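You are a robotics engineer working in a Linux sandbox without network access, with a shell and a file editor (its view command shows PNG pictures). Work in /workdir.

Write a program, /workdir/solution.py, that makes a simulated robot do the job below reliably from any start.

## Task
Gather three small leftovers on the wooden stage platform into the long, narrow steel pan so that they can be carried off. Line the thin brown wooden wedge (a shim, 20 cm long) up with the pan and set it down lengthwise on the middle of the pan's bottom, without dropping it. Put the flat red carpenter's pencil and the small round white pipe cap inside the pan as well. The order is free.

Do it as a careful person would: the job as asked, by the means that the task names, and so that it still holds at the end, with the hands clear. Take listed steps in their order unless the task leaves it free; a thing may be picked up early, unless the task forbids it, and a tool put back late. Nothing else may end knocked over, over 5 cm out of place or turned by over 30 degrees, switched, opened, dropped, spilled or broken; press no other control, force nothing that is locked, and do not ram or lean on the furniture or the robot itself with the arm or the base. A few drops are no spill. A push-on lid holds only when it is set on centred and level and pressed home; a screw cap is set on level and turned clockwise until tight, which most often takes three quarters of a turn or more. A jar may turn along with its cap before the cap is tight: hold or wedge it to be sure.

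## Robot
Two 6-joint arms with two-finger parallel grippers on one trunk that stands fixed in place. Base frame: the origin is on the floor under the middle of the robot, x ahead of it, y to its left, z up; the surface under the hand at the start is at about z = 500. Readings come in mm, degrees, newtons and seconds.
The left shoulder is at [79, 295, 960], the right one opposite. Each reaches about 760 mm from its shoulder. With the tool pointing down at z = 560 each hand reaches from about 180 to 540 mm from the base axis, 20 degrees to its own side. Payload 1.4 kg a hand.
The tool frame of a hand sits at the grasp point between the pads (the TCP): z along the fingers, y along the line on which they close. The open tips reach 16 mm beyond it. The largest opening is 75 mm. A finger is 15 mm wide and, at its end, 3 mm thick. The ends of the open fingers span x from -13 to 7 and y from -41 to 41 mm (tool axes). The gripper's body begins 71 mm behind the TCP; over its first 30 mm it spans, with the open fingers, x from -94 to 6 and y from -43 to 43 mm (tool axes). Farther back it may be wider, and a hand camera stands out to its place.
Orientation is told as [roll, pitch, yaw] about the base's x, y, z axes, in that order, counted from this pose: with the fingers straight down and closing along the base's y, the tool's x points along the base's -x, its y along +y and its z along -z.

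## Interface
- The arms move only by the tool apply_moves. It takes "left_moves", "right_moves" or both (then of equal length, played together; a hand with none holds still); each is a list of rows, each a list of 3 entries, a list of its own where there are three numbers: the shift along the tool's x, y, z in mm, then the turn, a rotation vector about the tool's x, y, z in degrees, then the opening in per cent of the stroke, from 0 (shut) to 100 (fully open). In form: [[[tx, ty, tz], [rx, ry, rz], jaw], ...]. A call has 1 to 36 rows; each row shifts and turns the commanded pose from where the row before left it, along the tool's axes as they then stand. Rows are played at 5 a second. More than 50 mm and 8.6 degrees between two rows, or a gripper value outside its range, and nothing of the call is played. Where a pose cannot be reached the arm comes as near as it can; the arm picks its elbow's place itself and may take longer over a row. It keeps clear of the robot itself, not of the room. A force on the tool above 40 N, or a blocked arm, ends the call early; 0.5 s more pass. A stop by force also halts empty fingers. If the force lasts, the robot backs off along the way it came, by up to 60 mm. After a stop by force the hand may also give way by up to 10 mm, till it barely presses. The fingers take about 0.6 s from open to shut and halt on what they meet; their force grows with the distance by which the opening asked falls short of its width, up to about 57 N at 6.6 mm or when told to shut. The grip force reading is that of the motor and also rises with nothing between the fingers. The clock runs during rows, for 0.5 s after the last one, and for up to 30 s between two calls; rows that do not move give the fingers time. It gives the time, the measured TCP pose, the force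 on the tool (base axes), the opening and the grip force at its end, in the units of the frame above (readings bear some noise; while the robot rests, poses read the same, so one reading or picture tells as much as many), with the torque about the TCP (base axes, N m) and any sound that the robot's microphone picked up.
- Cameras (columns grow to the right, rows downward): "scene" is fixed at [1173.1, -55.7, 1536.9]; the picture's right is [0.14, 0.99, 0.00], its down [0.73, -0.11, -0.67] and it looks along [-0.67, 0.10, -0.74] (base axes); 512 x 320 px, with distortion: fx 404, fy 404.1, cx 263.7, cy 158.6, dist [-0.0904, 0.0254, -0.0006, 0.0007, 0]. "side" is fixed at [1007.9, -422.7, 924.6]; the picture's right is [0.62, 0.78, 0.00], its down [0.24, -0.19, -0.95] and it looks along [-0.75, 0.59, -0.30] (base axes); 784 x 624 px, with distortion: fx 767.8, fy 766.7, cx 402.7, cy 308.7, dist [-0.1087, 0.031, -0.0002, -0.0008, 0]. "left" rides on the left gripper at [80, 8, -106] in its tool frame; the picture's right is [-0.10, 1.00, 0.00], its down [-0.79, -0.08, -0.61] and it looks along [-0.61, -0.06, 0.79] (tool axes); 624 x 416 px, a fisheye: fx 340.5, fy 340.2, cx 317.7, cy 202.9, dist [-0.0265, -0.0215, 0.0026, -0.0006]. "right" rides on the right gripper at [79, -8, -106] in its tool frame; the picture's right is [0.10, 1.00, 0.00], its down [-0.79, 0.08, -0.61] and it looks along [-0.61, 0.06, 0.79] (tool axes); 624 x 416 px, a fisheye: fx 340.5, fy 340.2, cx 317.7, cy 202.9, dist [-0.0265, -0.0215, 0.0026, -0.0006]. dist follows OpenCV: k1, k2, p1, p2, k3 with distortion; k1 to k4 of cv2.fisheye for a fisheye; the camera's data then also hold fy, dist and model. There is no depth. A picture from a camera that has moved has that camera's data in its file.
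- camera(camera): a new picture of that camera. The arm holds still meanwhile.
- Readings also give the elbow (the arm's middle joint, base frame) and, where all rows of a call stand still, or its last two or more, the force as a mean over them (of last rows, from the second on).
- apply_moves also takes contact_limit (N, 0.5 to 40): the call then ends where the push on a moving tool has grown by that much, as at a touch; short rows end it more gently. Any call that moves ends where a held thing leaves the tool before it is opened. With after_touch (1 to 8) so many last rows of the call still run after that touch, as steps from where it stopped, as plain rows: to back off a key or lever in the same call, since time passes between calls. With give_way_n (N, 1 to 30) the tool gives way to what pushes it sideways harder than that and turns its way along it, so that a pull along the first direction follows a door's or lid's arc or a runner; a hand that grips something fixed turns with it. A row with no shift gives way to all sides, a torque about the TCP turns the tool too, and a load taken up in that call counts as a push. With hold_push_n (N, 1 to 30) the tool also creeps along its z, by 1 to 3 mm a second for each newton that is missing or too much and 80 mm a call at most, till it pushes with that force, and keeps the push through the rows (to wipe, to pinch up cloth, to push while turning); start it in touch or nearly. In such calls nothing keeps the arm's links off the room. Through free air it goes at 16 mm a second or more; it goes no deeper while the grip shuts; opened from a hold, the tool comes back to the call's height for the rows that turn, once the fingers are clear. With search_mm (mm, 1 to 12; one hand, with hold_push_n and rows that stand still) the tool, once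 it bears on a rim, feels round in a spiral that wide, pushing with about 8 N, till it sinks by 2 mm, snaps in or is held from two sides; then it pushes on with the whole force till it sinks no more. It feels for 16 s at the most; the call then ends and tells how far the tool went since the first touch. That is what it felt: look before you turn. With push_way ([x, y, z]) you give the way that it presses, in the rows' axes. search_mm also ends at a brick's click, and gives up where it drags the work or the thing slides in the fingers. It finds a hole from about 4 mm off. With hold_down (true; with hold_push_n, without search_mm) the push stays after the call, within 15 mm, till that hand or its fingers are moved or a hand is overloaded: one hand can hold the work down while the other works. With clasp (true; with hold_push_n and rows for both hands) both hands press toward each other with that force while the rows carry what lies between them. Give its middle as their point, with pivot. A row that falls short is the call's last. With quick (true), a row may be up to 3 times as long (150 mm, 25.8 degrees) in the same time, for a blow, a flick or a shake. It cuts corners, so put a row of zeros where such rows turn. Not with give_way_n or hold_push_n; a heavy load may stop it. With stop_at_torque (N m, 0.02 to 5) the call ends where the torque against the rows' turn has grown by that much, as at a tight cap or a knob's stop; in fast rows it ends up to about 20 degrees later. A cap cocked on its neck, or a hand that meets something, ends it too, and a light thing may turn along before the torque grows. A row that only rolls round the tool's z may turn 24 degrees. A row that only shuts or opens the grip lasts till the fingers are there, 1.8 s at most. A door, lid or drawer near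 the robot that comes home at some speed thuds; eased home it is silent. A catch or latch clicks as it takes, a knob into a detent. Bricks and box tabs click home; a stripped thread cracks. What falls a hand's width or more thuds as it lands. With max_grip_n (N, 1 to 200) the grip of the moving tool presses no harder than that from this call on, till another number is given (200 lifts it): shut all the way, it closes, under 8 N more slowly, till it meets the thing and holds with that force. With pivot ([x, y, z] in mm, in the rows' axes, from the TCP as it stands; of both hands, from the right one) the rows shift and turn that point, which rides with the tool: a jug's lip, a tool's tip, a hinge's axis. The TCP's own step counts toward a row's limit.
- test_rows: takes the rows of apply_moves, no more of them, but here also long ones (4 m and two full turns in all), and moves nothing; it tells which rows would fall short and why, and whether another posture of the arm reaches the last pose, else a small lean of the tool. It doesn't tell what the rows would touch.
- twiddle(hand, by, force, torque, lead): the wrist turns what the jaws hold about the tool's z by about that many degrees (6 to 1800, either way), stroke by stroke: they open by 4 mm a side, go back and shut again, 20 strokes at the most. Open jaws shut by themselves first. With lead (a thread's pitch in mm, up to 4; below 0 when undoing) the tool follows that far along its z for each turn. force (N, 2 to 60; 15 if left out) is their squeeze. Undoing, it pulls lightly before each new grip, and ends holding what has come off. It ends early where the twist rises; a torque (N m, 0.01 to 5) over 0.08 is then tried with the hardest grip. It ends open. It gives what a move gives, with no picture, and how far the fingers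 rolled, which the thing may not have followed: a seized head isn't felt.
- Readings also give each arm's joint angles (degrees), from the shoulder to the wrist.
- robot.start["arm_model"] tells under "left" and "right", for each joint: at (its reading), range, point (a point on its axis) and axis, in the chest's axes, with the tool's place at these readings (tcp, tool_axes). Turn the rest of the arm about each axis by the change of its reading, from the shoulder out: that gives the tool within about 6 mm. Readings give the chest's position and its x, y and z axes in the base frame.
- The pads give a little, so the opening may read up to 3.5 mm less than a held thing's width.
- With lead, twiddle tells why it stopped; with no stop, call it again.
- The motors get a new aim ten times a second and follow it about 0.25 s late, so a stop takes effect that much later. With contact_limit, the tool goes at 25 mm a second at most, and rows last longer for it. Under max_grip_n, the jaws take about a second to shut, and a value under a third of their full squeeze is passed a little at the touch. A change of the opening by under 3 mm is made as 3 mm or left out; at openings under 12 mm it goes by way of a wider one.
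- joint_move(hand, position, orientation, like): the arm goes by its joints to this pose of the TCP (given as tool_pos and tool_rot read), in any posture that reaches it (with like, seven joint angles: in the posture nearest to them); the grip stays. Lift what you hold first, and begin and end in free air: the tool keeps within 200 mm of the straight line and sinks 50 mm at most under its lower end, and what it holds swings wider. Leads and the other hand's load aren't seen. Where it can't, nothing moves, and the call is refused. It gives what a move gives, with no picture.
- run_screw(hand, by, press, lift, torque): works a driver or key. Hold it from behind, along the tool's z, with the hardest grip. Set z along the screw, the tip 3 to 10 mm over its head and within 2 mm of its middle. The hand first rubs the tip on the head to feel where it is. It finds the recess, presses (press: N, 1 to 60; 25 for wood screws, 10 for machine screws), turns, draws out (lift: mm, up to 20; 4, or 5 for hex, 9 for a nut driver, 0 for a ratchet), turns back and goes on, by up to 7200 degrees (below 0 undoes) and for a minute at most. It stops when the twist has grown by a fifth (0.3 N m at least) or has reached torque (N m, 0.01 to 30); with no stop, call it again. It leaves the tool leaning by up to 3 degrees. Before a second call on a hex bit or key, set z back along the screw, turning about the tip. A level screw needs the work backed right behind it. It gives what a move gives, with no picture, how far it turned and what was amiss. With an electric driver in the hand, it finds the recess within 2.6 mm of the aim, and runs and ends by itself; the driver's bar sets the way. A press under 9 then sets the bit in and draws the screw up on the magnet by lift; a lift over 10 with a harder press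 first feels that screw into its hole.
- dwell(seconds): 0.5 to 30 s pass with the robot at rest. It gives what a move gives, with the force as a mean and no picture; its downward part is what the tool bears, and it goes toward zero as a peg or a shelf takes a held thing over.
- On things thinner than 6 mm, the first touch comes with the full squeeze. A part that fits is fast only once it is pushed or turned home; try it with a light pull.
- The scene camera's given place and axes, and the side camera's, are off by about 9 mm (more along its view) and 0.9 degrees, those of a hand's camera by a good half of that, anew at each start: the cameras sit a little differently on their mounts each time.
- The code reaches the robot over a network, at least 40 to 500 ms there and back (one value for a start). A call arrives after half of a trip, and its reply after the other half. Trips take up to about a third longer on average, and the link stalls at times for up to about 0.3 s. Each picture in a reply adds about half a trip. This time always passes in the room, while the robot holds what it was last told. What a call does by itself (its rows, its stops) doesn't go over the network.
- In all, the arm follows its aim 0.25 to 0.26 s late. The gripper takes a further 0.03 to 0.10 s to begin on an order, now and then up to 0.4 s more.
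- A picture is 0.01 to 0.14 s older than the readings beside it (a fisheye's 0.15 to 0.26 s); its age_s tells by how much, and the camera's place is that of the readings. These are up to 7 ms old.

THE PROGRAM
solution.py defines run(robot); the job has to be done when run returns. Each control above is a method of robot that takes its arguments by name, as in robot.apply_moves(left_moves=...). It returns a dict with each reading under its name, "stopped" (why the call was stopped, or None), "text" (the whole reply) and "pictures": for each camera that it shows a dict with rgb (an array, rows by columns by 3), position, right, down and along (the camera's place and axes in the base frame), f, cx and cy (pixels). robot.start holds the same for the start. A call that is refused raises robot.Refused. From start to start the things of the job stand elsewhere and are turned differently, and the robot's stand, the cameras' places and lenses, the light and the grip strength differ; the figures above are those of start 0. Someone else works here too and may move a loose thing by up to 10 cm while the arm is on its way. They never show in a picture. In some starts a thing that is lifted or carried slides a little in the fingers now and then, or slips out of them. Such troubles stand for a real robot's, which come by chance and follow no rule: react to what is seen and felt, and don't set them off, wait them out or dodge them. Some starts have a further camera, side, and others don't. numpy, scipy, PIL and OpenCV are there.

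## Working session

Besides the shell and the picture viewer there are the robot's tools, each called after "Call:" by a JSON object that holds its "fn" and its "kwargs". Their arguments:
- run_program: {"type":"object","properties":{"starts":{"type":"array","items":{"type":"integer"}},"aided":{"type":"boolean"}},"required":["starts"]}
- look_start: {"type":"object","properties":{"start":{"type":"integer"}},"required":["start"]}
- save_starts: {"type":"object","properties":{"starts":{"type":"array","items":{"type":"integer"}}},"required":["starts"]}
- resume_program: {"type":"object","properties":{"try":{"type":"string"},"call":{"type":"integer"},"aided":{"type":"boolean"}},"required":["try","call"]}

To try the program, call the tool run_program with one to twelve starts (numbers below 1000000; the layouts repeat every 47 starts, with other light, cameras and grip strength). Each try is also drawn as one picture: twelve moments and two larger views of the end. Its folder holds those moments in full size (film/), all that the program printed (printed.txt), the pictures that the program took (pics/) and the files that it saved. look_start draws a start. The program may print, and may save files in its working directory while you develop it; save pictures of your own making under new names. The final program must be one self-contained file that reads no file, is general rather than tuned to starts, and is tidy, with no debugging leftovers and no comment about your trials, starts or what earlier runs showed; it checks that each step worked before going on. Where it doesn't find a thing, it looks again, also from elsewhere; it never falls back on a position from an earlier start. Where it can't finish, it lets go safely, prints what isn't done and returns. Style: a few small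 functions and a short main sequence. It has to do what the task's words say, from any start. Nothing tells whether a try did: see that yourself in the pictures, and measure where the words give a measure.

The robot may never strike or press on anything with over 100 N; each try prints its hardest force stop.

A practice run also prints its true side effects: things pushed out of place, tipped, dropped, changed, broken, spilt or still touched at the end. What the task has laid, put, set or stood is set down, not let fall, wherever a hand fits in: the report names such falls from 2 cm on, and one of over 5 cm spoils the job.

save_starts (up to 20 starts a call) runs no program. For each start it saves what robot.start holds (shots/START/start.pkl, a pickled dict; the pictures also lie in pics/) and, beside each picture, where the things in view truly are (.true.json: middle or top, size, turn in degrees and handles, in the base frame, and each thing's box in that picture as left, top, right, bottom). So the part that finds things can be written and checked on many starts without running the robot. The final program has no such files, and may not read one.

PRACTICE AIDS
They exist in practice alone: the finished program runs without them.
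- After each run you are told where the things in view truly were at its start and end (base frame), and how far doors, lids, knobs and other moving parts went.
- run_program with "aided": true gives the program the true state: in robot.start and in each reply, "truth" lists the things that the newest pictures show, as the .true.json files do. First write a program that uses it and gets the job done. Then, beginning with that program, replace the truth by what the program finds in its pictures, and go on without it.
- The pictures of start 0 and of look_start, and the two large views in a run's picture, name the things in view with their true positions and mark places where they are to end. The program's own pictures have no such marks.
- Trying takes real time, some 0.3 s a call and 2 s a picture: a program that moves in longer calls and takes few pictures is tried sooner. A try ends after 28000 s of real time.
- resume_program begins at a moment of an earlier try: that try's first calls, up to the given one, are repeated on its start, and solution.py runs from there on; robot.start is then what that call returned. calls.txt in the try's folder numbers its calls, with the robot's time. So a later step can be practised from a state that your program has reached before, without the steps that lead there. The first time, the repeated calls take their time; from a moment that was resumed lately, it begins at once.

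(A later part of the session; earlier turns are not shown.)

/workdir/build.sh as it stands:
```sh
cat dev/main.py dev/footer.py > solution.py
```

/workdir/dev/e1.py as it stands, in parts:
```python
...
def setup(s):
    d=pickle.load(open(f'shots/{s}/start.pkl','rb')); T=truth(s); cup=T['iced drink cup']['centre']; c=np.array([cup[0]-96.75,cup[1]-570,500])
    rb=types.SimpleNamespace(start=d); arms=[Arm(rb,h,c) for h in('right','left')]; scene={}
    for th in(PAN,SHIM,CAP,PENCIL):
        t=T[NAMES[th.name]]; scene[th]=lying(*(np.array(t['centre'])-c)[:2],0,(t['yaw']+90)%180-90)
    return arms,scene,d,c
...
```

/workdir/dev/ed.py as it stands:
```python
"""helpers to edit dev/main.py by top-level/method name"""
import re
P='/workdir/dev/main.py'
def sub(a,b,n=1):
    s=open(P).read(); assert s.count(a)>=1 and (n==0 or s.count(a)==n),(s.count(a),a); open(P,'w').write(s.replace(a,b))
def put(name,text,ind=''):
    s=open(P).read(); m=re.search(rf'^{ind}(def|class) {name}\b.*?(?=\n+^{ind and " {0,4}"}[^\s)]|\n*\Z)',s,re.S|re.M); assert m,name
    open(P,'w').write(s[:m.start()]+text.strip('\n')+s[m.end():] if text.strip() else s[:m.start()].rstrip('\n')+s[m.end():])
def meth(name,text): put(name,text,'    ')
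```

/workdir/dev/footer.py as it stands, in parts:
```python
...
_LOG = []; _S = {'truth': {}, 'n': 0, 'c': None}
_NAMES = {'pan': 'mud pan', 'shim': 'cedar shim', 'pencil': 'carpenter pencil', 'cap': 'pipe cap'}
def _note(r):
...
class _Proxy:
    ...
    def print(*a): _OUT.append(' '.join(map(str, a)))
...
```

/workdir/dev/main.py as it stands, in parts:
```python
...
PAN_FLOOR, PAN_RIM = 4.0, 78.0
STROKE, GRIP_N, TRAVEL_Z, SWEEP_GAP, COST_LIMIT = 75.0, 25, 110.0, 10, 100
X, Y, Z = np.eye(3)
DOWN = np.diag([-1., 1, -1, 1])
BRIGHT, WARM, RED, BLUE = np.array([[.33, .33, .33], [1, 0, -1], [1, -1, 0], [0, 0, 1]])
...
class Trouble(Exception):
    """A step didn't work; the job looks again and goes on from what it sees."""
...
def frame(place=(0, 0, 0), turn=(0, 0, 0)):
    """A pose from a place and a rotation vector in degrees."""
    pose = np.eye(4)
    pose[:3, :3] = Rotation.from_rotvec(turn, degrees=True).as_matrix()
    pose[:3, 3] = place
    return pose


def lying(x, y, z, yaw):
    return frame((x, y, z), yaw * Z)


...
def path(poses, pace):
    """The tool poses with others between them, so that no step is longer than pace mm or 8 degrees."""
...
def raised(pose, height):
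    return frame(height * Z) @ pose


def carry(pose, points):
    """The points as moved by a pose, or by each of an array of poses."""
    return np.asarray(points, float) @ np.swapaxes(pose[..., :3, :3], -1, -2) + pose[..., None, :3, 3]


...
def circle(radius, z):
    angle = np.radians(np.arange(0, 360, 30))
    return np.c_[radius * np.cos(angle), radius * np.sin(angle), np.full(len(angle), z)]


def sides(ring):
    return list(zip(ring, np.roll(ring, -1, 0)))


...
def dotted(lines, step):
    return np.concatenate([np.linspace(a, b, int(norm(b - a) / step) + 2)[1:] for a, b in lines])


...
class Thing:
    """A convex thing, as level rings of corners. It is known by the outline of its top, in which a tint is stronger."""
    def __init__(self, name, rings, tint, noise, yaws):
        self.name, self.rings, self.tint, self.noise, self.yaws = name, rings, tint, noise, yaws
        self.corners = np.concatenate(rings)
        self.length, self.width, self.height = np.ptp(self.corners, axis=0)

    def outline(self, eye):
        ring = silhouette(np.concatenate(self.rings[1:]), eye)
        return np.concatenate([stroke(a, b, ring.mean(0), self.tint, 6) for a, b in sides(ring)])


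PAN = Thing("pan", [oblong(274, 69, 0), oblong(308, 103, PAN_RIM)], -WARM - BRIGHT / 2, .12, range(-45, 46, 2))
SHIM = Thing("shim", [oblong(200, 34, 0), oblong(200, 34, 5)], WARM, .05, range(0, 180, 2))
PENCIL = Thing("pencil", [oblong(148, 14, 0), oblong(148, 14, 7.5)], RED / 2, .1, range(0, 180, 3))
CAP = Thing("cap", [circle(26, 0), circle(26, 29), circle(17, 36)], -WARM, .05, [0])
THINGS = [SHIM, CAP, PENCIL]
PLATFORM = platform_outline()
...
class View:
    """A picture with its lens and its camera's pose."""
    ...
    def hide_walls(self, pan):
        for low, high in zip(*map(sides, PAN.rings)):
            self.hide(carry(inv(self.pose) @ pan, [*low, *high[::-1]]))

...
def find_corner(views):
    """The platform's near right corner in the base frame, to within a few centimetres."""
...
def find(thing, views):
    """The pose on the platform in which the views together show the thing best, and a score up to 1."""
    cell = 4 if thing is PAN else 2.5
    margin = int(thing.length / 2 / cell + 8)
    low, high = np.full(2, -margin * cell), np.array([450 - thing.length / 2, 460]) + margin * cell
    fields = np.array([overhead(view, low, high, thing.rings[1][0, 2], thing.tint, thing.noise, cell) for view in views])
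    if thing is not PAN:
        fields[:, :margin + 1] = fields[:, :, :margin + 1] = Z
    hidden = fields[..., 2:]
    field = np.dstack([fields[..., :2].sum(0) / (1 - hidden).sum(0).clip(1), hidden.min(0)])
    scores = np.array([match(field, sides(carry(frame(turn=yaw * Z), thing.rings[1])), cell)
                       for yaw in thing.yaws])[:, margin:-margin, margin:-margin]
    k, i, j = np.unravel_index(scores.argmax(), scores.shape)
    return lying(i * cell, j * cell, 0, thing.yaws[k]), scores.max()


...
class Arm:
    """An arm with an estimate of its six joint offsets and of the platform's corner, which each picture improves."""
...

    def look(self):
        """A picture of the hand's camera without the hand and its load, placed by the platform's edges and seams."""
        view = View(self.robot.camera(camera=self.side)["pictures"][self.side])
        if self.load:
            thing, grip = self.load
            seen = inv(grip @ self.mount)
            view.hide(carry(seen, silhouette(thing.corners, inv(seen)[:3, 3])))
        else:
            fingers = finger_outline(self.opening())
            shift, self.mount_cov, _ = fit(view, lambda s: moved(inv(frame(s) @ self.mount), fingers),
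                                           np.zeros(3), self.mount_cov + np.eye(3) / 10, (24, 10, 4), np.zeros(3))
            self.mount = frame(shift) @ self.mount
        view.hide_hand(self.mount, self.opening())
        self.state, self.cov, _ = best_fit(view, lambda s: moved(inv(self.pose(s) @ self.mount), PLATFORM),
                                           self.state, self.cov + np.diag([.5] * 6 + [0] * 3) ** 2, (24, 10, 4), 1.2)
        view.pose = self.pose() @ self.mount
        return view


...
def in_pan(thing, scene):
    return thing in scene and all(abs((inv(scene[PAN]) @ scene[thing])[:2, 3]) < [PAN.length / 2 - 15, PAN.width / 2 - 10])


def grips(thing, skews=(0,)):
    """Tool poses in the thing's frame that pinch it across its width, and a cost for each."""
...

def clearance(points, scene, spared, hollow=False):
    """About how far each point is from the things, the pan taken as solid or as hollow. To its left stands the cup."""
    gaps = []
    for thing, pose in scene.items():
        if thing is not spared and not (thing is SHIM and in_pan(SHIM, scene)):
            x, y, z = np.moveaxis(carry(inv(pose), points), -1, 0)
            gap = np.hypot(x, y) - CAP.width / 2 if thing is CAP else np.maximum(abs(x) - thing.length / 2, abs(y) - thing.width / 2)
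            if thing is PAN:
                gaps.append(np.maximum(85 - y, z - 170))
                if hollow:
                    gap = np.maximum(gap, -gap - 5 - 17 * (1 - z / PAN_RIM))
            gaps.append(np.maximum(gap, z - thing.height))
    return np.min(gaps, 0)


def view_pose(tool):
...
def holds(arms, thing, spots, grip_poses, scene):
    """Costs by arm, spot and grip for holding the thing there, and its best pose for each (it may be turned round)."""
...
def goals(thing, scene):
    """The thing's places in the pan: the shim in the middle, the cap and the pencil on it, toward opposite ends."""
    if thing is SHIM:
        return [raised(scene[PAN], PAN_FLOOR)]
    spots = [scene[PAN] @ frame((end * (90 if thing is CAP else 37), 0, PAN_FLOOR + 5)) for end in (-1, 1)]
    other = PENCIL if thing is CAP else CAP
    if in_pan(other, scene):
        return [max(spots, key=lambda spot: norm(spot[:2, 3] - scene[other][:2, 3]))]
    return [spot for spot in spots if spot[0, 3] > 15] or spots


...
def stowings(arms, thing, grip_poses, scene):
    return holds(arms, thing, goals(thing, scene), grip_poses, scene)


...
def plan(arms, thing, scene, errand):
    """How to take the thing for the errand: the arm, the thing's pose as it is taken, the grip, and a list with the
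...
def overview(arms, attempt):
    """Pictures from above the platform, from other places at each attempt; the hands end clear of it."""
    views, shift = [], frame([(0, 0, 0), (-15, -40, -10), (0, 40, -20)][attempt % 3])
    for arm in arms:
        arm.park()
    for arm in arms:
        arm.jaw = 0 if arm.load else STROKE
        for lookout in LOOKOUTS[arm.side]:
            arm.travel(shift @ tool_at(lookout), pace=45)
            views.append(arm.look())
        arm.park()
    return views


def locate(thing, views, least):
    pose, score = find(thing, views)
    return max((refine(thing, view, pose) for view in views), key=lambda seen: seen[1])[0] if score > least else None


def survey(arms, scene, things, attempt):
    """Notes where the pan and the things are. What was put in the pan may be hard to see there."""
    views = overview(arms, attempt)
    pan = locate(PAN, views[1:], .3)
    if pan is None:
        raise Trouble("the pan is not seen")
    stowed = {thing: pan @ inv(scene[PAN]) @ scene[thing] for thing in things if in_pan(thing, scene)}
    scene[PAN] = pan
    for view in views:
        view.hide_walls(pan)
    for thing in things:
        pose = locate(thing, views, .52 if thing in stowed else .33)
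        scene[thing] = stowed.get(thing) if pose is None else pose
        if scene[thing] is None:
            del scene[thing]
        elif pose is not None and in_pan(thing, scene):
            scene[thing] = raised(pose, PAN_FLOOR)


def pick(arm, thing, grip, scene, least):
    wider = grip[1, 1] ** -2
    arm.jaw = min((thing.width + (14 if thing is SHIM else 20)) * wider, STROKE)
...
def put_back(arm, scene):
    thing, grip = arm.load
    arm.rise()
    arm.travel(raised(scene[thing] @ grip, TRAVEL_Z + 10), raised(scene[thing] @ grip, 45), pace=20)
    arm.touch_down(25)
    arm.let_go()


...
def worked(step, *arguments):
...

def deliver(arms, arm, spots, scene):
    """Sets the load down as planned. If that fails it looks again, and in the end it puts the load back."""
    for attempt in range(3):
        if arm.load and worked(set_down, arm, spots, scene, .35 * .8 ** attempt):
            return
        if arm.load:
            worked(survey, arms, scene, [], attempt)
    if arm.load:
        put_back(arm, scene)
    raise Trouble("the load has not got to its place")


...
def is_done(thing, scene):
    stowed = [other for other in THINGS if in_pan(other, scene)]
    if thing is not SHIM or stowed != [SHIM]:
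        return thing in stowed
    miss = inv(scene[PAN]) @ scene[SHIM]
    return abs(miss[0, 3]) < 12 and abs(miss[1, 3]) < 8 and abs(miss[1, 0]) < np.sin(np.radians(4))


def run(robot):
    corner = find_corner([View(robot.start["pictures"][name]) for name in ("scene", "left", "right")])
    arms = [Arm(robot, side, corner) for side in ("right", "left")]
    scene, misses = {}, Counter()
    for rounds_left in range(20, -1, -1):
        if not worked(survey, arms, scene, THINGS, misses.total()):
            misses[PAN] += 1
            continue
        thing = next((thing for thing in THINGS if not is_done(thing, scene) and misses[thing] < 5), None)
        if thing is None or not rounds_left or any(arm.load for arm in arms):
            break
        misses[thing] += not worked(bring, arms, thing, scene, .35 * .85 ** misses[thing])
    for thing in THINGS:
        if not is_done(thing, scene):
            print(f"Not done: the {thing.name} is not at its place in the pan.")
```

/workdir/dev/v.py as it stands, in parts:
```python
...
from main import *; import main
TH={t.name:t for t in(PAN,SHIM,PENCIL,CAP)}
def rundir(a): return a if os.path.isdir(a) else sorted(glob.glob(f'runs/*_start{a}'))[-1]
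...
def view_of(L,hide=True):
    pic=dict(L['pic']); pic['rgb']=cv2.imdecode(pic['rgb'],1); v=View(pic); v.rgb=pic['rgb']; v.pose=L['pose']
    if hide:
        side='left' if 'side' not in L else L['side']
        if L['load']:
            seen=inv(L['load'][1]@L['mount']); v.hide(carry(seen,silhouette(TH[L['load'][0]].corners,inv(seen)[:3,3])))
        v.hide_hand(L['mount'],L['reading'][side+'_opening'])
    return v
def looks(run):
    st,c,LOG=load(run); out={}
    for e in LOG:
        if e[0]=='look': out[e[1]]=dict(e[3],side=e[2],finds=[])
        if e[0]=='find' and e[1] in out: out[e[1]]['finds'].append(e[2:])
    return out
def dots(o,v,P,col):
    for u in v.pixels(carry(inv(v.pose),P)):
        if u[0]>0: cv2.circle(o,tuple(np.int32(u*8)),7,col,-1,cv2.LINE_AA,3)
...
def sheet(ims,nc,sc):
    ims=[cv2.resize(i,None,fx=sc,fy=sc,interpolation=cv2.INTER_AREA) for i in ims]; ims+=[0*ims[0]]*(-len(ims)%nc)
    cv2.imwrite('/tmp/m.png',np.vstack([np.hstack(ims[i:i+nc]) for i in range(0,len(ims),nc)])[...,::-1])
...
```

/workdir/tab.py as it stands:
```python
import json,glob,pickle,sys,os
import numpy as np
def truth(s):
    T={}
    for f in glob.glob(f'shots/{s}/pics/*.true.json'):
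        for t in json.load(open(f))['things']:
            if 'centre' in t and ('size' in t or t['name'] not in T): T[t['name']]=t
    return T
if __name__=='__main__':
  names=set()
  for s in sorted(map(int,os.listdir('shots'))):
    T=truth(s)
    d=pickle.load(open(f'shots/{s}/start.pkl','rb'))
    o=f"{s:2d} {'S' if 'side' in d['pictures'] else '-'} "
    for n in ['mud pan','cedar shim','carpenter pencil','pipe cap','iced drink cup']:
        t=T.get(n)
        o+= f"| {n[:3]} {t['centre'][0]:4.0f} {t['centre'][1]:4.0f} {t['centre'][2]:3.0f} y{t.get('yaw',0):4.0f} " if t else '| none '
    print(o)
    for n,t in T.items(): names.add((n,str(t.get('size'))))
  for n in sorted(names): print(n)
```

```bash
cd /workdir; grep "pan" runs/022_start16/out.txt | head -8 | sed -E 's/ +/ /g'; grep -h "follow pan" runs/01[68]_*/out.txt runs/022_*/out.txt | sed -E 's/.* sc ([0-9.]+).*/\1/' | sort | head -12 | tr '\n' ' '
python - <<'E'
import sys; sys.path[:0]=['dev','.']
from ed import *
sub('''THINGS = [SHIM, CAP, PENCIL]''','''CUP = Thing("cup", [circle(34, 0), circle(48, 166)], -WARM, .05, [0])
THINGS = [SHIM, CAP, PENCIL]''')
sub('''        self.length, self.width, self.height = np.ptp(self.corners, axis=0)
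''','''        self.length, self.width, self.height = np.ptp(self.corners, axis=0)

    def gap(self, x, y):
        """About how far places in the thing's frame lie outside its plan."""
        if len(self.yaws) == 1:
            return np.hypot(x, y) - self.width / 2
        return np.maximum(abs(x) - self.length / 2, abs(y) - self.width / 2)
''')
sub("np.array([450 - thing.length / 2, 460]) + margin * cell","np.array([450 - thing.length / 2, 700 if thing is CUP else 490]) + margin * cell")
sub("cell = 4 if thing is PAN else 2.5","cell = 4 if thing.width > 60 else 2.5")
put('clearance','''
def clearance(points, scene, spared, hollow=False):
    """About how far each point is from the things and from the clutter left of the pan, which is solid or hollow."""
    gaps = []
    for thing, pose in scene.items():
        if thing is not spared and not (thing is SHIM and in_pan(SHIM, scene)):
            x, y, z = np.moveaxis(carry(inv(pose), points), -1, 0)
            gap = thing.gap(x, y)
            if thing is PAN:
                gaps.append(np.maximum(85 - y, z - CUP.height))
                if hollow:
                    gap = np.maximum(gap, -gap - 5 - 17 * (1 - z / PAN_RIM))
            gaps.append(np.maximum(gap, z - thing.height))
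    return np.min(gaps, 0)
''')
sub('''    def look(self):
''','''    def heed(self, other):
        """Draws the estimate of the platform's right edge toward that of the other arm, which sees it better."""
        gain = self.cov[7] / (self.cov[7, 7] + other.cov[7, 7] + 25)
        self.state = self.state + gain * (other.state[7] - self.state[7])
        self.cov = self.cov - np.outer(gain, self.cov[7])

    def look(self):
''')
sub('''        arm.jaw = 0 if arm.load else STROKE
''','''        if views:
            arm.heed(arms[0])
        arm.jaw = 0 if arm.load else STROKE
''')
sub('''    scene[PAN] = pan
    for view in views:
        view.hide_walls(pan)
    for thing in things:''','''    scene[PAN] = pan
    for view in views:
        view.hide_walls(pan)
    for thing in [*things, CUP]:''')
sub('''        return [raised(scene[PAN], PAN_FLOOR)]''','''        return [scene[PAN] @ frame((-CREEP, 0, PAN_FLOOR))]''')
sub('''STROKE, GRIP_N, TRAVEL_Z, SWEEP_GAP, COST_LIMIT = 75.0, 25, 110.0, 10, 100
''','''STROKE, GRIP_N, TRAVEL_Z, SWEEP_GAP, COST_LIMIT = 75.0, 25, 110.0, 10, 100
CREEP = 6.0  # how far the soft arm slides outward as it feels for the ground
''')
put('deliver','''
def deliver(arms, arm, spots, scene):
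    """Sets the load down as planned. If that fails it looks again, and in the end it puts the load back."""
    for attempt in range(4):
        informed = not attempt or arm.load and worked(survey, arms, scene, [], attempt - 1)
        if informed and worked(set_down, arm, spots, scene, .4 * .85 ** attempt):
            return
    if arm.load:
        put_back(arm, scene)
    raise Trouble("the load has not got to its place")
''')
put('run','''
def run(robot):
    corner = find_corner([View(robot.start["pictures"][name]) for name in ("scene", "left", "right")])
    arms = [Arm(robot, side, corner) for side in ("right", "left")]
    scene, misses, to_do = {}, Counter(), THINGS
    for rounds_left in range(20, -1, -1):
        if not worked(survey, arms, scene, THINGS, misses.total()):
            misses[PAN] += 1
            continue
        to_do = [thing for thing in THINGS if not is_done(thing, scene)]
        thing = next((thing for thing in to_do if misses[thing] < 5), None)
        if thing is None or not rounds_left or any(arm.load for arm in arms):
            break
        misses[thing] += not worked(bring, arms, thing, scene, .35 * .85 ** misses[thing])
    for thing in to_do:
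        print(f"Not done: the {thing.name} is not at its place in the pan.")
''')
sub("abs(miss[0, 3]) < 12","abs(miss[0, 3]) < 11")
E
cat > dev/e8.py <<'E'
import sys,glob; sys.path[:0]=['dev','.']
from v import *
from multiprocessing import Pool
np.set_printoptions(precision=0,suppress=True,linewidth=200)
def one(r):
    K=looks(r); ns=sorted(K); out=[]
    for i,n in enumerate(ns[:-2]):
        if K[n]['side']=='right' and K[n]['pose'][2,3]>380 and K[ns[i+2]]['pose'][2,3]>380 and K[ns[i+1]]['side']=='left' and len(out)<3:
            V=[view_of(K[m]) for m in ns[i:i+3]]; pan,ps=find(PAN,V[1:])
            for v in V: v.hide_walls(pan)
            P,sc=find(CUP,V); Q=locate(CUP,V,0); out.append((sc,norm(Q[:2,3]-[96.75,570]),ps,r[5:]))
    return out
if __name__=='__main__':
    with Pool(2) as p: R=sum(p.map(one,sorted(glob.glob('runs/018_*')+glob.glob('runs/022_*'))),[])
    print(len(R)); [print(sorted(R,key=lambda r:s*r[k])[:5]) for k,s in((0,1),(1,-1),(2,1))]
E
export OMP_NUM_THREADS=1 OPENBLAS_NUM_THREADS=1; python dev/e8.py | sed -E 's/np.float[0-9]+//g; s/([0-9]\.[0-9]{2})[0-9]+/\1/g'
```

```text
 [9] find pan [120. 392.] y-1 sc 0.50 err [-3.2 -3. ] -1.0 tz 39
 [25] follow pan d [ -0.5 -23.1] 0.2 sc 0.31 err [41.8 94.9] -0.3 tz 39
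set_down: the pan is not where it was
 [33] find pan [164. 456.] y1 sc 0.29 err [-5.2 7. ] 1.0 tz 39
survey: the pan is not seen
 [36] follow pan d [ -0.1 -22.1] 0.2 sc 0.33 err [41.4 93.9] -0.2 tz 39
 [53] find pan [160. 456.] y-9 sc 0.22 err [-1.9 12.9] -6.0 tz 39
survey: the pan is not seen
0.31 0.33 0.53 0.54 0.56 0.57 0.60 0.61 0.61 0.62 0.62 0.63 72
[((0.48), (3.63), (0.35), '018_start37'), ((0.51), (193.65), (0.45), '018_start42'), ((0.59), (181.76), (0.59), '018_start42'), ((0.59), (5.05), (0.53), '018_start42'), ((0.67), (181.61), (0.54), '022_start24')]
[((0.51), (193.65), (0.45), '018_start42'), ((0.68), (186.94), (0.62), '022_start2'), ((0.74), (183.56), (0.52), '022_start6'), ((0.75), (182.90), (0.51), '018_start37'), ((0.59), (181.76), (0.59), '018_start42')]
[((0.72), (179.80), (0.34), '022_start2'), ((0.48), (3.63), (0.35), '018_start37'), ((0.74), (5.72), (0.39), '018_start38'), ((0.72), (9.69), (0.41), '018_start45'), ((0.51), (193.65), (0.45), '018_start42')]
```

```bash
cd /workdir; cat > /tmp/c.py <<'E'
import sys,glob; sys.path[:0]=['dev','.']
from v import *
np.set_printoptions(precision=0,suppress=True,linewidth=200)
ims=[]
for r in ('runs/022_start6','runs/018_start42','runs/018_start37'):
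    K=looks(r); ns=sorted(K); k=0
    for i,n in enumerate(ns[:-2]):
        if K[n]['side']=='right' and K[n]['pose'][2,3]>380 and K[ns[i+2]]['pose'][2,3]>380 and K[ns[i+1]]['side']=='left':
            V=[view_of(K[m]) for m in ns[i:i+3]]; P,sc=find(CUP,V); k+=1
            if norm(P[:2,3]-[97,570])>30:
                print(r,n,P[:2,3],sc,[ (find(CUP,[v])[0][:2,3],round(find(CUP,[v])[1],2)) for v in V])
                for v in V:
                    o=v.rgb.copy(); dots(o,v,carry(P,circle(48,166)),(0,255,0)); dots(o,v,carry(lying(97,570,0,0),circle(48,166)),(255,0,0)); ims.append(o)
                break
            if k>3: break
sheet(ims,3,.6)
E
python /tmp/c.py
```

```text
runs/022_start6 37 [280. 568.] 0.7411246318839646 [(array([280., 568.]), np.float64(0.74)), (array([184., 456.]), np.float64(0.35)), (array([ 96., 572.]), np.float64(0.81))]
runs/018_start42 4 [276. 560.] 0.5919063875346646 [(array([276., 560.]), np.float64(0.59)), (array([272., 408.]), np.float64(0.35)), (array([ 96., 576.]), np.float64(0.54))]
runs/018_start37 37 [280. 568.] 0.7594537967008517 [(array([280., 568.]), np.float64(0.76)), (array([184., 464.]), np.float64(0.32)), (array([ 96., 572.]), np.float64(0.8))]
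```

View /tmp/m.png

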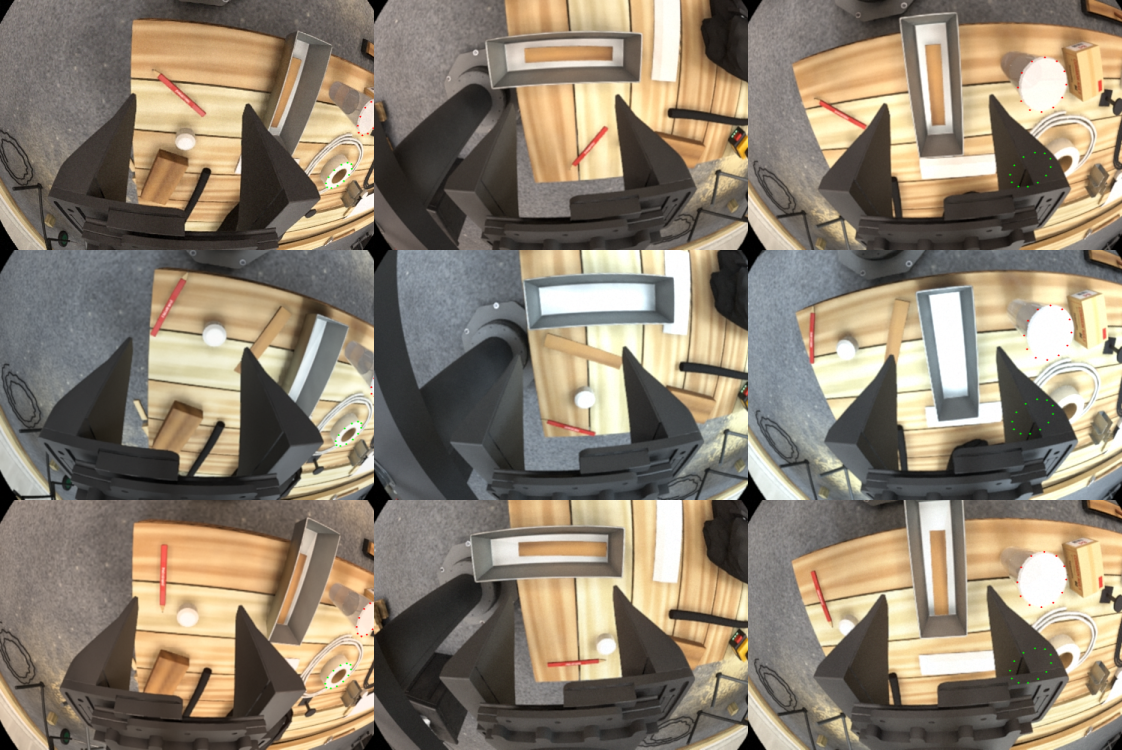

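```bash
cd /workdir; python - <<'E'
import sys; sys.path[:0]=['dev','.']
from ed import *
put('survey','''
def survey(arms, scene, things, attempt):
    """Notes where the pan, the cup beside it and the things are. What was put in the pan may be hard to see there."""
    views = overview(arms, attempt)
    pan, cup = locate(PAN, views[1:], .3), locate(CUP, views[-1:], .45)
    if pan is None:
        raise Trouble("the pan is not seen")
    if cup is not None:
        scene[CUP] = cup
    stowed = {thing: pan @ inv(scene[PAN]) @ scene[thing] for thing in things if in_pan(thing, scene)}
    scene[PAN] = pan
    for view in views:
        view.hide_walls(pan)
    for thing in things:
        pose = locate(thing, views, .52 if thing in stowed else .33)
        scene[thing] = stowed.get(thing) if pose is None else pose
        if scene[thing] is None:
            del scene[thing]
        elif pose is not None and in_pan(thing, scene):
            scene[thing] = raised(pose, PAN_FLOOR)
''')
E
sed -i "s/^_NAMES = {'pan'/_NAMES = {'cup': 'iced drink cup', 'pan'/" dev/footer.py; sed -i "s/for t in(PAN,SHIM,PENCIL,CAP)}/for t in(PAN,SHIM,PENCIL,CAP,CUP)}/" dev/v.py
sed -i 's/            for v in V: v.hide_walls(pan)//; s/find(CUP,V); Q=locate(CUP,V,0)/find(CUP,V[-1:]); Q=locate(CUP,V[-1:],0)/; s/len(out)<3/len(out)<5/' dev/e8.py
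export OMP_NUM_THREADS=1 OPENBLAS_NUM_THREADS=1; python dev/e8.py | sed -E 's/np.float[0-9]+//g; s/([0-9]\.[0-9]{2})[0-9]+/\1/g'
cat > dev/e9.py <<'E'
"""moved pan: is there a plan?"""
import sys; sys.path[:0]=['dev','.']
from e1 import *
def job(a):
    s,k=a; arms,scene,d,c=setup(s); rg=np.random.default_rng(s*10+k); scene[CUP]=lying(96.75,570,0,0)
    for _ in range(200):
        an=rg.uniform(0,6.283); P=frame(rg.uniform(50,100)*np.array([np.cos(an),np.sin(an),0]))@scene[PAN]
        pts=carry(P,dotted(sides(PAN.rings[1]),10))*[1,1,0]; sc={t:p for t,p in scene.items() if t is not PAN}
        if clearance(pts,sc,None).min()>0 and P[0,3]>70 and pts[:,0].max()<370: break
    else: return None
    scene[PAN]=P; o=f'{s} {P[:2,3]} base {P[:2,3]+c[:2]}'; bad=0
    for th in THINGS:
        for j in range(3):
            way=plan(arms,th,scene,stowings)
            if not way:
                G,gc=grips(th); m=(stowings(arms,th,G,scene)[0]+gc).min(); o+=f' {th.name} none({m:.0f})'; bad+=m>70; scene[th]=goals(th,scene)[0]; break
            arm,pose,grip,spot=way; C,Q=holds([arm],th,spot or goals(th,scene),grip[None],scene); scene[th]=Q[0,C.argmin(),0]
            if not spot: o+=f' {th.name} c{C.min():.0f}'; bad+=C.min()>50; break
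    return bad,o
if __name__=='__main__':
    with Pool(2) as p: R=[r for r in p.map(job,[(s,k) for s in range(47) for k in range(2)]) if r]
    print(len(R),sum(r[0]>0 for r in R)); print('\n'.join(r[1] for r in R if r[0]))
E
python dev/e9.py
```

```text
120
[((0.40), (6.45), (0.45), '018_start42'), ((0.53), (5.62), (0.52), '018_start42'), ((0.54), (6.10), (0.59), '018_start42'), ((0.55), (2.31), (0.47), '018_start37'), ((0.55), (2.85), (0.61), '018_start33')]
[((0.73), (179.67), (0.35), '018_start37'), ((0.59), (41.74), (0.62), '022_start2'), ((0.78), (38.73), (0.63), '022_start2'), ((0.59), (20.91), (0.34), '022_start2'), ((0.56), (12.47), (0.46), '022_start2')]
[((0.59), (20.91), (0.34), '022_start2'), ((0.73), (179.67), (0.35), '018_start37'), ((0.76), (6.05), (0.39), '018_start38'), ((0.64), (9.69), (0.41), '018_start45'), ((0.40), (6.45), (0.45), '018_start42')]multiprocessing.pool.RemoteTraceback: 
"""
Traceback (most recent call last):
  File "/workdir/dev/e9.py", line 9, in job
    if clearance(pts,sc,None).min()>0 and P[0,3]>70 and pts[:,0].max()<370: break
       ~~~~~~~~~^^^^^^^^^^^^^
  File "/workdir/dev/main.py", line 516, in clearance
    if thing is not spared and not (thing is SHIM and in_pan(SHIM, scene)):
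                                                      ~~~~~~^^^^^^^^^^^^^
  File "/workdir/dev/main.py", line 493, in in_pan
    return thing in scene and all(abs((inv(scene[PAN]) @ scene[thing])[:2, 3]) < [PAN.length / 2 - 15, PAN.width / 2 - 10])
                                           ~~~~~^^^^^
KeyError: <main.Thing object at 0x7f779de6ecf0>
"""

The above exception was the direct cause of the following exception:

Traceback (most recent call last):
  File "/workdir/dev/e9.py", line 21, in <module>
    with Pool(2) as p: R=[r for r in p.map(job,[(s,k) for s in range(47) for k in range(2)]) if r]
                                     ~~~~~^^^^^^^^^^^^^^^^^^^^^^^^^^^^^^^^^^^^^^^^^^^^^^^^^^
KeyError: <main.Thing object at 0x7f779d109c70>
```

```bash
cd /workdir; python - <<'E'
import sys; sys.path[:0]=['dev','.']
from ed import *
sub("    low, high = np.full(2, -margin * cell), np.array([450 - thing.length / 2, 700 if thing is CUP else 490]) + margin * cell",
"    farthest = (240, 700) if thing is CUP else (450 - thing.length / 2, 490)\n    low, high = np.full(2, -margin * cell), np.add(farthest, margin * cell)")
E
sed -i 's/; sc={t:p for t,p in scene.items() if t is not PAN}//; s/clearance(pts,sc,None)/clearance(pts,scene,PAN)/' dev/e9.py; export OMP_NUM_THREADS=1 OPENBLAS_NUM_THREADS=1; python dev/e9.py 2>&1 | tail -30
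```

```text
94 0
```

```bash
cd /workdir; sh build.sh
```

```text
(no output)
```

Call:
{"fn": "run_program", "kwargs": {"starts": [16,2,9,10,11,12,13,14,15,17,18,19], "aided": true}}

```text
start 16: the program ran to its end; ended at 531 s after 268 calls; force stops 0; side effects: none; picture: runs/023_start16/film.png
truly, at the start (base frame, mm): cedar shim middle [497.0, 23.0, 504.0], turned 3.0 degrees; mud pan top [420.0, 119.0, 504.0], turned 180.0 degrees; carpenter pencil middle [367.0, -187.0, 504.0], turned -30.0 degrees; mud pan middle [420.0, 119.0, 539.0], turned 180.0 degrees; pipe cap middle [654.0, -14.0, 518.0], turned 109.0 degrees; drink cup lid middle [400.0, 300.0, 663.0], turned 160.0 degrees; iced drink cup middle [400.0, 300.0, 580.0], turned 160.0 degrees
truly, at the end (base frame, mm): cedar shim middle [423.0, 126.0, 508.0], turned 0.0 degrees; mud pan top [419.0, 125.0, 504.0], turned 180.0 degrees; carpenter pencil middle [450.0, 128.0, 514.0], turned 180.0 degrees; mud pan middle [419.0, 125.0, 539.0], turned 180.0 degrees; pipe cap middle [332.0, 131.0, 524.0], turned 151.0 degrees; drink cup lid middle [400.0, 300.0, 663.0], turned 160.0 degrees; iced drink cup middle [400.0, 300.0, 580.0], turned 160.0 degrees; nail box middle [410.0, 500.0, 535.0], turned -163.0 degrees
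truly, parts that move: battery lamp battery latch turns from 0 (shut) to 50 (open) degrees: 0 at the start, 0 to 0 on the way, 0 at the end; battery lamp power button slides from 0 (shut) to 4 (open) mm: -0 at the start, -0 to -0 on the way, -0 at the end
bring: the hand is held up
END calls 268 real 775 cpu 71 shim seen [43.4  1. ] 0.5 true [-4. -1.  8.] 0.0

start 2: the program ran to its end; ended at 360 s after 190 calls; force stops 0; side effects: none; picture: runs/023_start2/film.png
truly, at the start (base frame, mm): cedar shim middle [352.0, -4.0, 504.0], turned -101.0 degrees; mud pan top [443.0, 195.0, 504.0], turned -173.0 degrees; carpenter pencil middle [476.0, -167.0, 504.0], turned 168.0 degrees; mud pan middle [443.0, 195.0, 539.0], turned -173.0 degrees; pipe cap middle [593.0, 71.0, 518.0], turned -78.0 degrees; drink cup lid middle [400.0, 350.0, 663.0], turned 160.0 degrees; iced drink cup middle [400.0, 350.0, 580.0], turned 160.0 degrees; nail box middle [410.0, 550.0, 535.0], turned -163.0 degrees
truly, at the end (base frame, mm): cedar shim middle [436.0, 196.0, 508.0], turned 6.0 degrees; mud pan top [443.0, 195.0, 504.0], turned -173.0 degrees; carpenter pencil middle [418.0, 195.0, 513.0], turned 6.0 degrees; mud pan middle [443.0, 195.0, 539.0], turned -173.0 degrees; pipe cap middle [527.0, 210.0, 531.0], turned 8.0 degrees; drink cup lid middle [400.0, 350.0, 663.0], turned 160.0 degrees; iced drink cup middle [400.0, 350.0, 580.0], turned 160.0 degrees; nail box middle [410.0, 550.0, 535.0], turned -163.0 degrees
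bring: the pencil is not where it was
END calls 190 real 518 cpu 51 shim seen [-7.8  0.2] -0.8 true [ 6.8 -1.8  8. ] -1.0

start 9: the program ran to its end; ended at 292 s after 141 calls; force stops 0; side effects: none; picture: runs/023_start9/film.png
truly, at the start (base frame, mm): cedar shim middle [421.0, 25.0, 504.0], turned 175.0 degrees; mud pan top [361.0, 176.0, 504.0], turned -15.0 degrees; carpenter pencil middle [337.0, -104.0, 504.0], turned -27.0 degrees; mud pan middle [361.0, 176.0, 539.0], turned -15.0 degrees; pipe cap middle [469.0, -87.0, 518.0], turned -149.0 degrees; drink cup lid middle [350.0, 350.0, 663.0], turned 160.0 degrees; iced drink cup middle [350.0, 350.0, 580.0], turned 160.0 degrees; baseboard offcut middle [630.0, 200.0, 506.0], turned 177.0 degrees; nail box middle [360.0, 550.0, 535.0], turned -163.0 degrees; joint tape roll middle [650.0, 520.0, 526.0], turned -174.0 degrees; building cable middle [649.0, 502.0, 505.0]
truly, at the end (base frame, mm): cedar shim middle [434.0, 151.0, 508.0], turned 164.0 degrees; mud pan top [432.0, 151.0, 504.0], turned -15.0 degrees; carpenter pencil middle [484.0, 140.0, 511.0], turned -15.0 degrees; mud pan middle [432.0, 151.0, 539.0], turned -15.0 degrees; pipe cap middle [346.0, 178.0, 531.0], turned -81.0 degrees; drink cup lid middle [350.0, 350.0, 663.0], turned 160.0 degrees; iced drink cup middle [350.0, 350.0, 580.0], turned 160.0 degrees; nail box middle [360.0, 550.0, 535.0], turned -163.0 degrees
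END calls 141 real 425 cpu 36 shim seen [38.5 -1.8] -0.7 true [1.9 0.5 8. ] -1.0

start 10: the program ran to its end; ended at 205 s after 108 calls; force stops 0; side effects: none; picture: runs/023_start10/film.png
truly, at the start (base frame, mm): cedar shim middle [395.0, 23.0, 504.0], turned -175.0 degrees; mud pan top [419.0, 172.0, 504.0], turned -16.0 degrees; carpenter pencil middle [345.0, -99.0, 504.0], turned 122.0 degrees; mud pan middle [419.0, 172.0, 539.0], turned -16.0 degrees; pipe cap middle [473.0, -75.0, 518.0], turned 86.0 degrees; drink cup lid middle [400.0, 350.0, 663.0], turned 160.0 degrees; iced drink cup middle [400.0, 350.0, 580.0], turned 160.0 degrees
truly, at the end (base frame, mm): cedar shim middle [419.0, 172.0, 508.0], turned 163.0 degrees; mud pan top [419.0, 172.0, 504.0], turned -16.0 degrees; carpenter pencil middle [457.0, 161.0, 512.0], turned 164.0 degrees; mud pan middle [419.0, 172.0, 539.0], turned -16.0 degrees; pipe cap middle [336.0, 203.0, 531.0], turned 152.0 degrees; drink cup lid middle [400.0, 350.0, 663.0], turned 160.0 degrees; iced drink cup middle [400.0, 350.0, 580.0], turned 160.0 degrees; nail box middle [410.0, 550.0, 535.0], turned -163.0 degrees
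END calls 108 real 301 cpu 29 shim seen [41.8 -1.1] -1.5 true [-0.  0.  8.] -1.0

start 11: the program ran to its end; ended at 336 s after 173 calls; force stops 0; side effects: none; picture: runs/023_start11/film.png
truly, at the start (base frame, mm): cedar shim middle [429.0, -10.0, 504.0], turned -101.0 degrees; mud pan top [530.0, 180.0, 504.0], turned 180.0 degrees; carpenter pencil middle [531.0, -19.0, 504.0], turned 88.0 degrees; mud pan middle [530.0, 180.0, 539.0], turned 180.0 degrees; pipe cap middle [582.0, -45.0, 518.0], turned 88.0 degrees; drink cup lid middle [450.0, 350.0, 663.0], turned 160.0 degrees; iced drink cup middle [450.0, 350.0, 580.0], turned 160.0 degrees; nail box middle [460.0, 550.0, 535.0], turned -163.0 degrees; baseboard offcut middle [730.0, 200.0, 506.0], turned 177.0 degrees
truly, at the end (base frame, mm): cedar shim middle [541.0, 178.0, 508.0], turned -1.0 degrees; mud pan top [530.0, 179.0, 504.0], turned -180.0 degrees; carpenter pencil middle [572.0, 179.0, 514.0], turned 180.0 degrees; mud pan middle [530.0, 179.0, 539.0], turned -180.0 degrees; pipe cap middle [445.0, 181.0, 524.0], turned 179.0 degrees; drink cup lid middle [450.0, 350.0, 663.0], turned 160.0 degrees; iced drink cup middle [450.0, 350.0, 580.0], turned 160.0 degrees; nail box middle [460.0, 550.0, 535.0], turned -163.0 degrees
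END calls 173 real 482 cpu 43 shim seen [47.2 -2.6] -0.3 true [-11.   1.   8.] -1.0

start 12: the program ran to its end; ended at 194 s after 108 calls; force stops 0; side effects: none; picture: runs/023_start12/film.png
truly, at the start (base frame, mm): cedar shim middle [440.0, 40.0, 504.0], turned -180.0 degrees; mud pan top [453.0, 163.0, 504.0], turned 170.0 degrees; carpenter pencil middle [410.0, -70.0, 504.0], turned -67.0 degrees; mud pan middle [453.0, 163.0, 539.0], turned 170.0 degrees; pipe cap middle [550.0, -73.0, 518.0], turned -140.0 degrees; drink cup lid middle [400.0, 350.0, 663.0], turned 160.0 degrees; iced drink cup middle [400.0, 350.0, 580.0], turned 160.0 degrees; baseboard offcut middle [680.0, 200.0, 506.0], turned 177.0 degrees; nail box middle [410.0, 550.0, 535.0], turned -163.0 degrees
truly, at the end (base frame, mm): cedar shim middle [449.0, 163.0, 508.0], turned 170.0 degrees; mud pan top [453.0, 163.0, 504.0], turned 170.0 degrees; carpenter pencil middle [506.0, 156.0, 511.0], turned -10.0 degrees; mud pan middle [453.0, 163.0, 539.0], turned 170.0 degrees; pipe cap middle [367.0, 178.0, 530.0], turned -62.0 degrees; drink cup lid middle [400.0, 350.0, 663.0], turned 160.0 degrees; iced drink cup middle [400.0, 350.0, 580.0], turned 160.0 degrees; nail box middle [410.0, 550.0, 535.0], turned -163.0 degrees
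END calls 108 real 286 cpu 29 shim seen [41.6 -2.5] -1.5 true [3.9 0.7 8. ] 0.0

start 13: the program ran to its end; ended at 271 s after 125 calls; force stops 0; side effects: none; picture: runs/023_start13/film.png
truly, at the start (base frame, mm): cedar shim middle [421.0, 18.0, 504.0], turned -176.0 degrees; mud pan top [414.0, 168.0, 504.0], turned 19.0 degrees; carpenter pencil middle [408.0, -124.0, 504.0], turned 145.0 degrees; mud pan middle [414.0, 168.0, 539.0], turned 19.0 degrees; pipe cap middle [531.0, -99.0, 518.0], turned -54.0 degrees; drink cup lid middle [400.0, 350.0, 663.0], turned 160.0 degrees; iced drink cup middle [400.0, 350.0, 580.0], turned 160.0 degrees
truly, at the end (base frame, mm): cedar shim middle [404.0, 162.0, 508.0], turned -162.0 degrees; mud pan top [413.0, 169.0, 504.0], turned 19.0 degrees; carpenter pencil middle [442.0, 181.0, 512.0], turned -162.0 degrees; mud pan middle [413.0, 169.0, 539.0], turned 19.0 degrees; pipe cap middle [328.0, 140.0, 530.0], turned 52.0 degrees; drink cup lid middle [400.0, 350.0, 663.0], turned 160.0 degrees; iced drink cup middle [400.0, 350.0, 580.0], turned 160.0 degrees; nail box middle [410.0, 550.0, 535.0], turned -163.0 degrees
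bring: the pencil is not where it was
END calls 125 real 380 cpu 35 shim seen [40.9 -6.4] -1.9 true [-10.8  -3.7   8. ] -1.0

start 14: the program ran to its end; ended at 198 s after 108 calls; force stops 0; side effects: none; picture: runs/023_start14/film.png
truly, at the start (base frame, mm): cedar shim middle [333.0, 59.0, 504.0], turned -48.0 degrees; mud pan top [430.0, 230.0, 504.0], turned 180.0 degrees; carpenter pencil middle [357.0, -110.0, 504.0], turned -37.0 degrees; mud pan middle [430.0, 230.0, 539.0], turned 180.0 degrees; pipe cap middle [475.0, 81.0, 518.0], turned 123.0 degrees; drink cup lid middle [350.0, 400.0, 663.0], turned 160.0 degrees; iced drink cup middle [350.0, 400.0, 580.0], turned 160.0 degrees
truly, at the end (base frame, mm): cedar shim middle [412.0, 232.0, 508.0], turned 0.0 degrees; mud pan top [430.0, 230.0, 504.0], turned 180.0 degrees; carpenter pencil middle [412.0, 229.0, 513.0], turned 0.0 degrees; mud pan middle [430.0, 230.0, 539.0], turned 180.0 degrees; pipe cap middle [525.0, 230.0, 528.0], turned -146.0 degrees; drink cup lid middle [350.0, 400.0, 663.0], turned 160.0 degrees; iced drink cup middle [350.0, 400.0, 580.0], turned 160.0 degrees; nail box middle [360.0, 600.0, 535.0], turned -163.0 degrees
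END calls 108 real 297 cpu 29 shim seen [-19.    1.2] 0.2 true [18. -2.  8.] 0.0

start 15: the program ran to its end; ended at 374 s after 173 calls; force stops 0; side effects: none; picture: runs/023_start15/film.png
truly, at the start (base frame, mm): cedar shim middle [356.0, 22.0, 504.0], turned -13.0 degrees; mud pan top [349.0, 139.0, 504.0], turned -178.0 degrees; carpenter pencil middle [459.0, -210.0, 504.0], turned 42.0 degrees; mud pan middle [349.0, 139.0, 539.0], turned -178.0 degrees; pipe cap middle [534.0, -75.0, 518.0], turned 115.0 degrees; drink cup lid middle [350.0, 300.0, 663.0], turned 160.0 degrees; iced drink cup middle [350.0, 300.0, 580.0], turned 160.0 degrees; baseboard offcut middle [630.0, 150.0, 506.0], turned 177.0 degrees; nail box middle [360.0, 500.0, 535.0], turned -163.0 degrees
truly, at the end (base frame, mm): cedar shim middle [350.0, 139.0, 508.0], turned 1.0 degrees; mud pan top [349.0, 139.0, 504.0], turned -178.0 degrees; carpenter pencil middle [308.0, 137.0, 512.0], turned -179.0 degrees; mud pan middle [349.0, 139.0, 539.0], turned -178.0 degrees; pipe cap middle [436.0, 143.0, 531.0], turned 18.0 degrees; drink cup lid middle [350.0, 300.0, 663.0], turned 160.0 degrees; iced drink cup middle [350.0, 300.0, 580.0], turned 160.0 degrees; nail box middle [360.0, 500.0, 535.0], turned -163.0 degrees
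END calls 173 real 532 cpu 44 shim seen [-34.1  -4. ] 1.7 true [-1.  0.  8.] -1.0

start 17: the program ran to its end; ended at 401 s after 223 calls; force stops 0; side effects: none; picture: runs/023_start17/film.png
truly, at the start (base frame, mm): cedar shim middle [488.0, 2.0, 504.0], turned -14.0 degrees; mud pan top [502.0, 146.0, 504.0], turned -4.0 degrees; carpenter pencil middle [443.0, -153.0, 504.0], turned -57.0 degrees; mud pan middle [502.0, 146.0, 539.0], turned -4.0 degrees; pipe cap middle [543.0, -136.0, 518.0], turned -26.0 degrees; drink cup lid middle [450.0, 300.0, 663.0], turned 160.0 degrees; iced drink cup middle [450.0, 300.0, 580.0], turned 160.0 degrees; nail box middle [460.0, 500.0, 535.0], turned -163.0 degrees; baseboard offcut middle [730.0, 150.0, 506.0], turned 177.0 degrees
truly, at the end (base frame, mm): cedar shim middle [511.0, 142.0, 508.0], turned -5.0 degrees; mud pan top [502.0, 146.0, 504.0], turned -4.0 degrees; carpenter pencil middle [557.0, 140.0, 515.0], turned -4.0 degrees; mud pan middle [502.0, 146.0, 539.0], turned -4.0 degrees; pipe cap middle [418.0, 153.0, 524.0], turned 48.0 degrees; drink cup lid middle [450.0, 300.0, 663.0], turned 160.0 degrees; iced drink cup middle [450.0, 300.0, 580.0], turned 160.0 degrees; nail box middle [460.0, 500.0, 535.0], turned -163.0 degrees
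bring: the shim is not where it was
END calls 223 real 585 cpu 57 shim seen [48.1 -5.4] -1.3 true [ 9.3 -3.4  8. ] -1.0

start 18: the program ran to its end; ended at 316 s after 173 calls; force stops 0; side effects: none; picture: runs/023_start18/film.png
truly, at the start (base frame, mm): cedar shim middle [441.0, 117.0, 504.0], turned 22.0 degrees; mud pan top [514.0, 254.0, 504.0], turned -178.0 degrees; carpenter pencil middle [599.0, -71.0, 504.0], turned 114.0 degrees; mud pan middle [514.0, 254.0, 539.0], turned -178.0 degrees; pipe cap middle [503.0, -34.0, 518.0], turned -161.0 degrees; drink cup lid middle [450.0, 400.0, 663.0], turned 160.0 degrees; iced drink cup middle [450.0, 400.0, 580.0], turned 160.0 degrees
truly, at the end (base frame, mm): cedar shim middle [517.0, 255.0, 508.0], turned 1.0 degrees; mud pan top [514.0, 254.0, 504.0], turned -178.0 degrees; carpenter pencil middle [555.0, 256.0, 515.0], turned -179.0 degrees; mud pan middle [514.0, 254.0, 539.0], turned -178.0 degrees; pipe cap middle [428.0, 255.0, 524.0], turned -2.0 degrees; drink cup lid middle [450.0, 400.0, 663.0], turned 160.0 degrees; iced drink cup middle [450.0, 400.0, 580.0], turned 160.0 degrees; nail box middle [460.0, 600.0, 535.0], turned -163.0 degrees
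END calls 173 real 460 cpu 44 shim seen [38.  -0.2] -0.1 true [-3.  -0.9  8. ] -1.0

start 19: the program ran to its end; ended at 341 s after 184 calls; force stops 0; side effects: none; picture: runs/023_start19/film.png
truly, at the start (base frame, mm): cedar shim middle [419.0, 18.0, 504.0], turned 175.0 degrees; mud pan top [480.0, 130.0, 504.0], turned 180.0 degrees; carpenter pencil middle [400.0, -130.0, 504.0], turned -5.0 degrees; mud pan middle [480.0, 130.0, 539.0], turned 180.0 degrees; pipe cap middle [636.0, -36.0, 518.0], turned -175.0 degrees; drink cup lid middle [400.0, 300.0, 663.0], turned 160.0 degrees; iced drink cup middle [400.0, 300.0, 580.0], turned 160.0 degrees
truly, at the end (base frame, mm): cedar shim middle [445.0, 193.0, 508.0], turned 179.0 degrees; mud pan top [449.0, 193.0, 504.0], turned -180.0 degrees; carpenter pencil middle [409.0, 193.0, 515.0], turned -180.0 degrees; mud pan middle [449.0, 193.0, 539.0], turned -180.0 degrees; pipe cap middle [534.0, 193.0, 524.0], turned -54.0 degrees; drink cup lid middle [400.0, 300.0, 663.0], turned 160.0 degrees; iced drink cup middle [400.0, 300.0, 580.0], turned 160.0 degrees; nail box middle [410.0, 500.0, 535.0], turned -163.0 degrees
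truly, parts that move: battery lamp battery latch turns from 0 (shut) to 50 (open) degrees: 0 at the start, 0 to 0 on the way, 0 at the end
set_down: the pan is not where it was
END calls 184 real 514 cpu 47 shim seen [-41.2   0.9] -1.9 true [4. 0. 8.] -1.0
```

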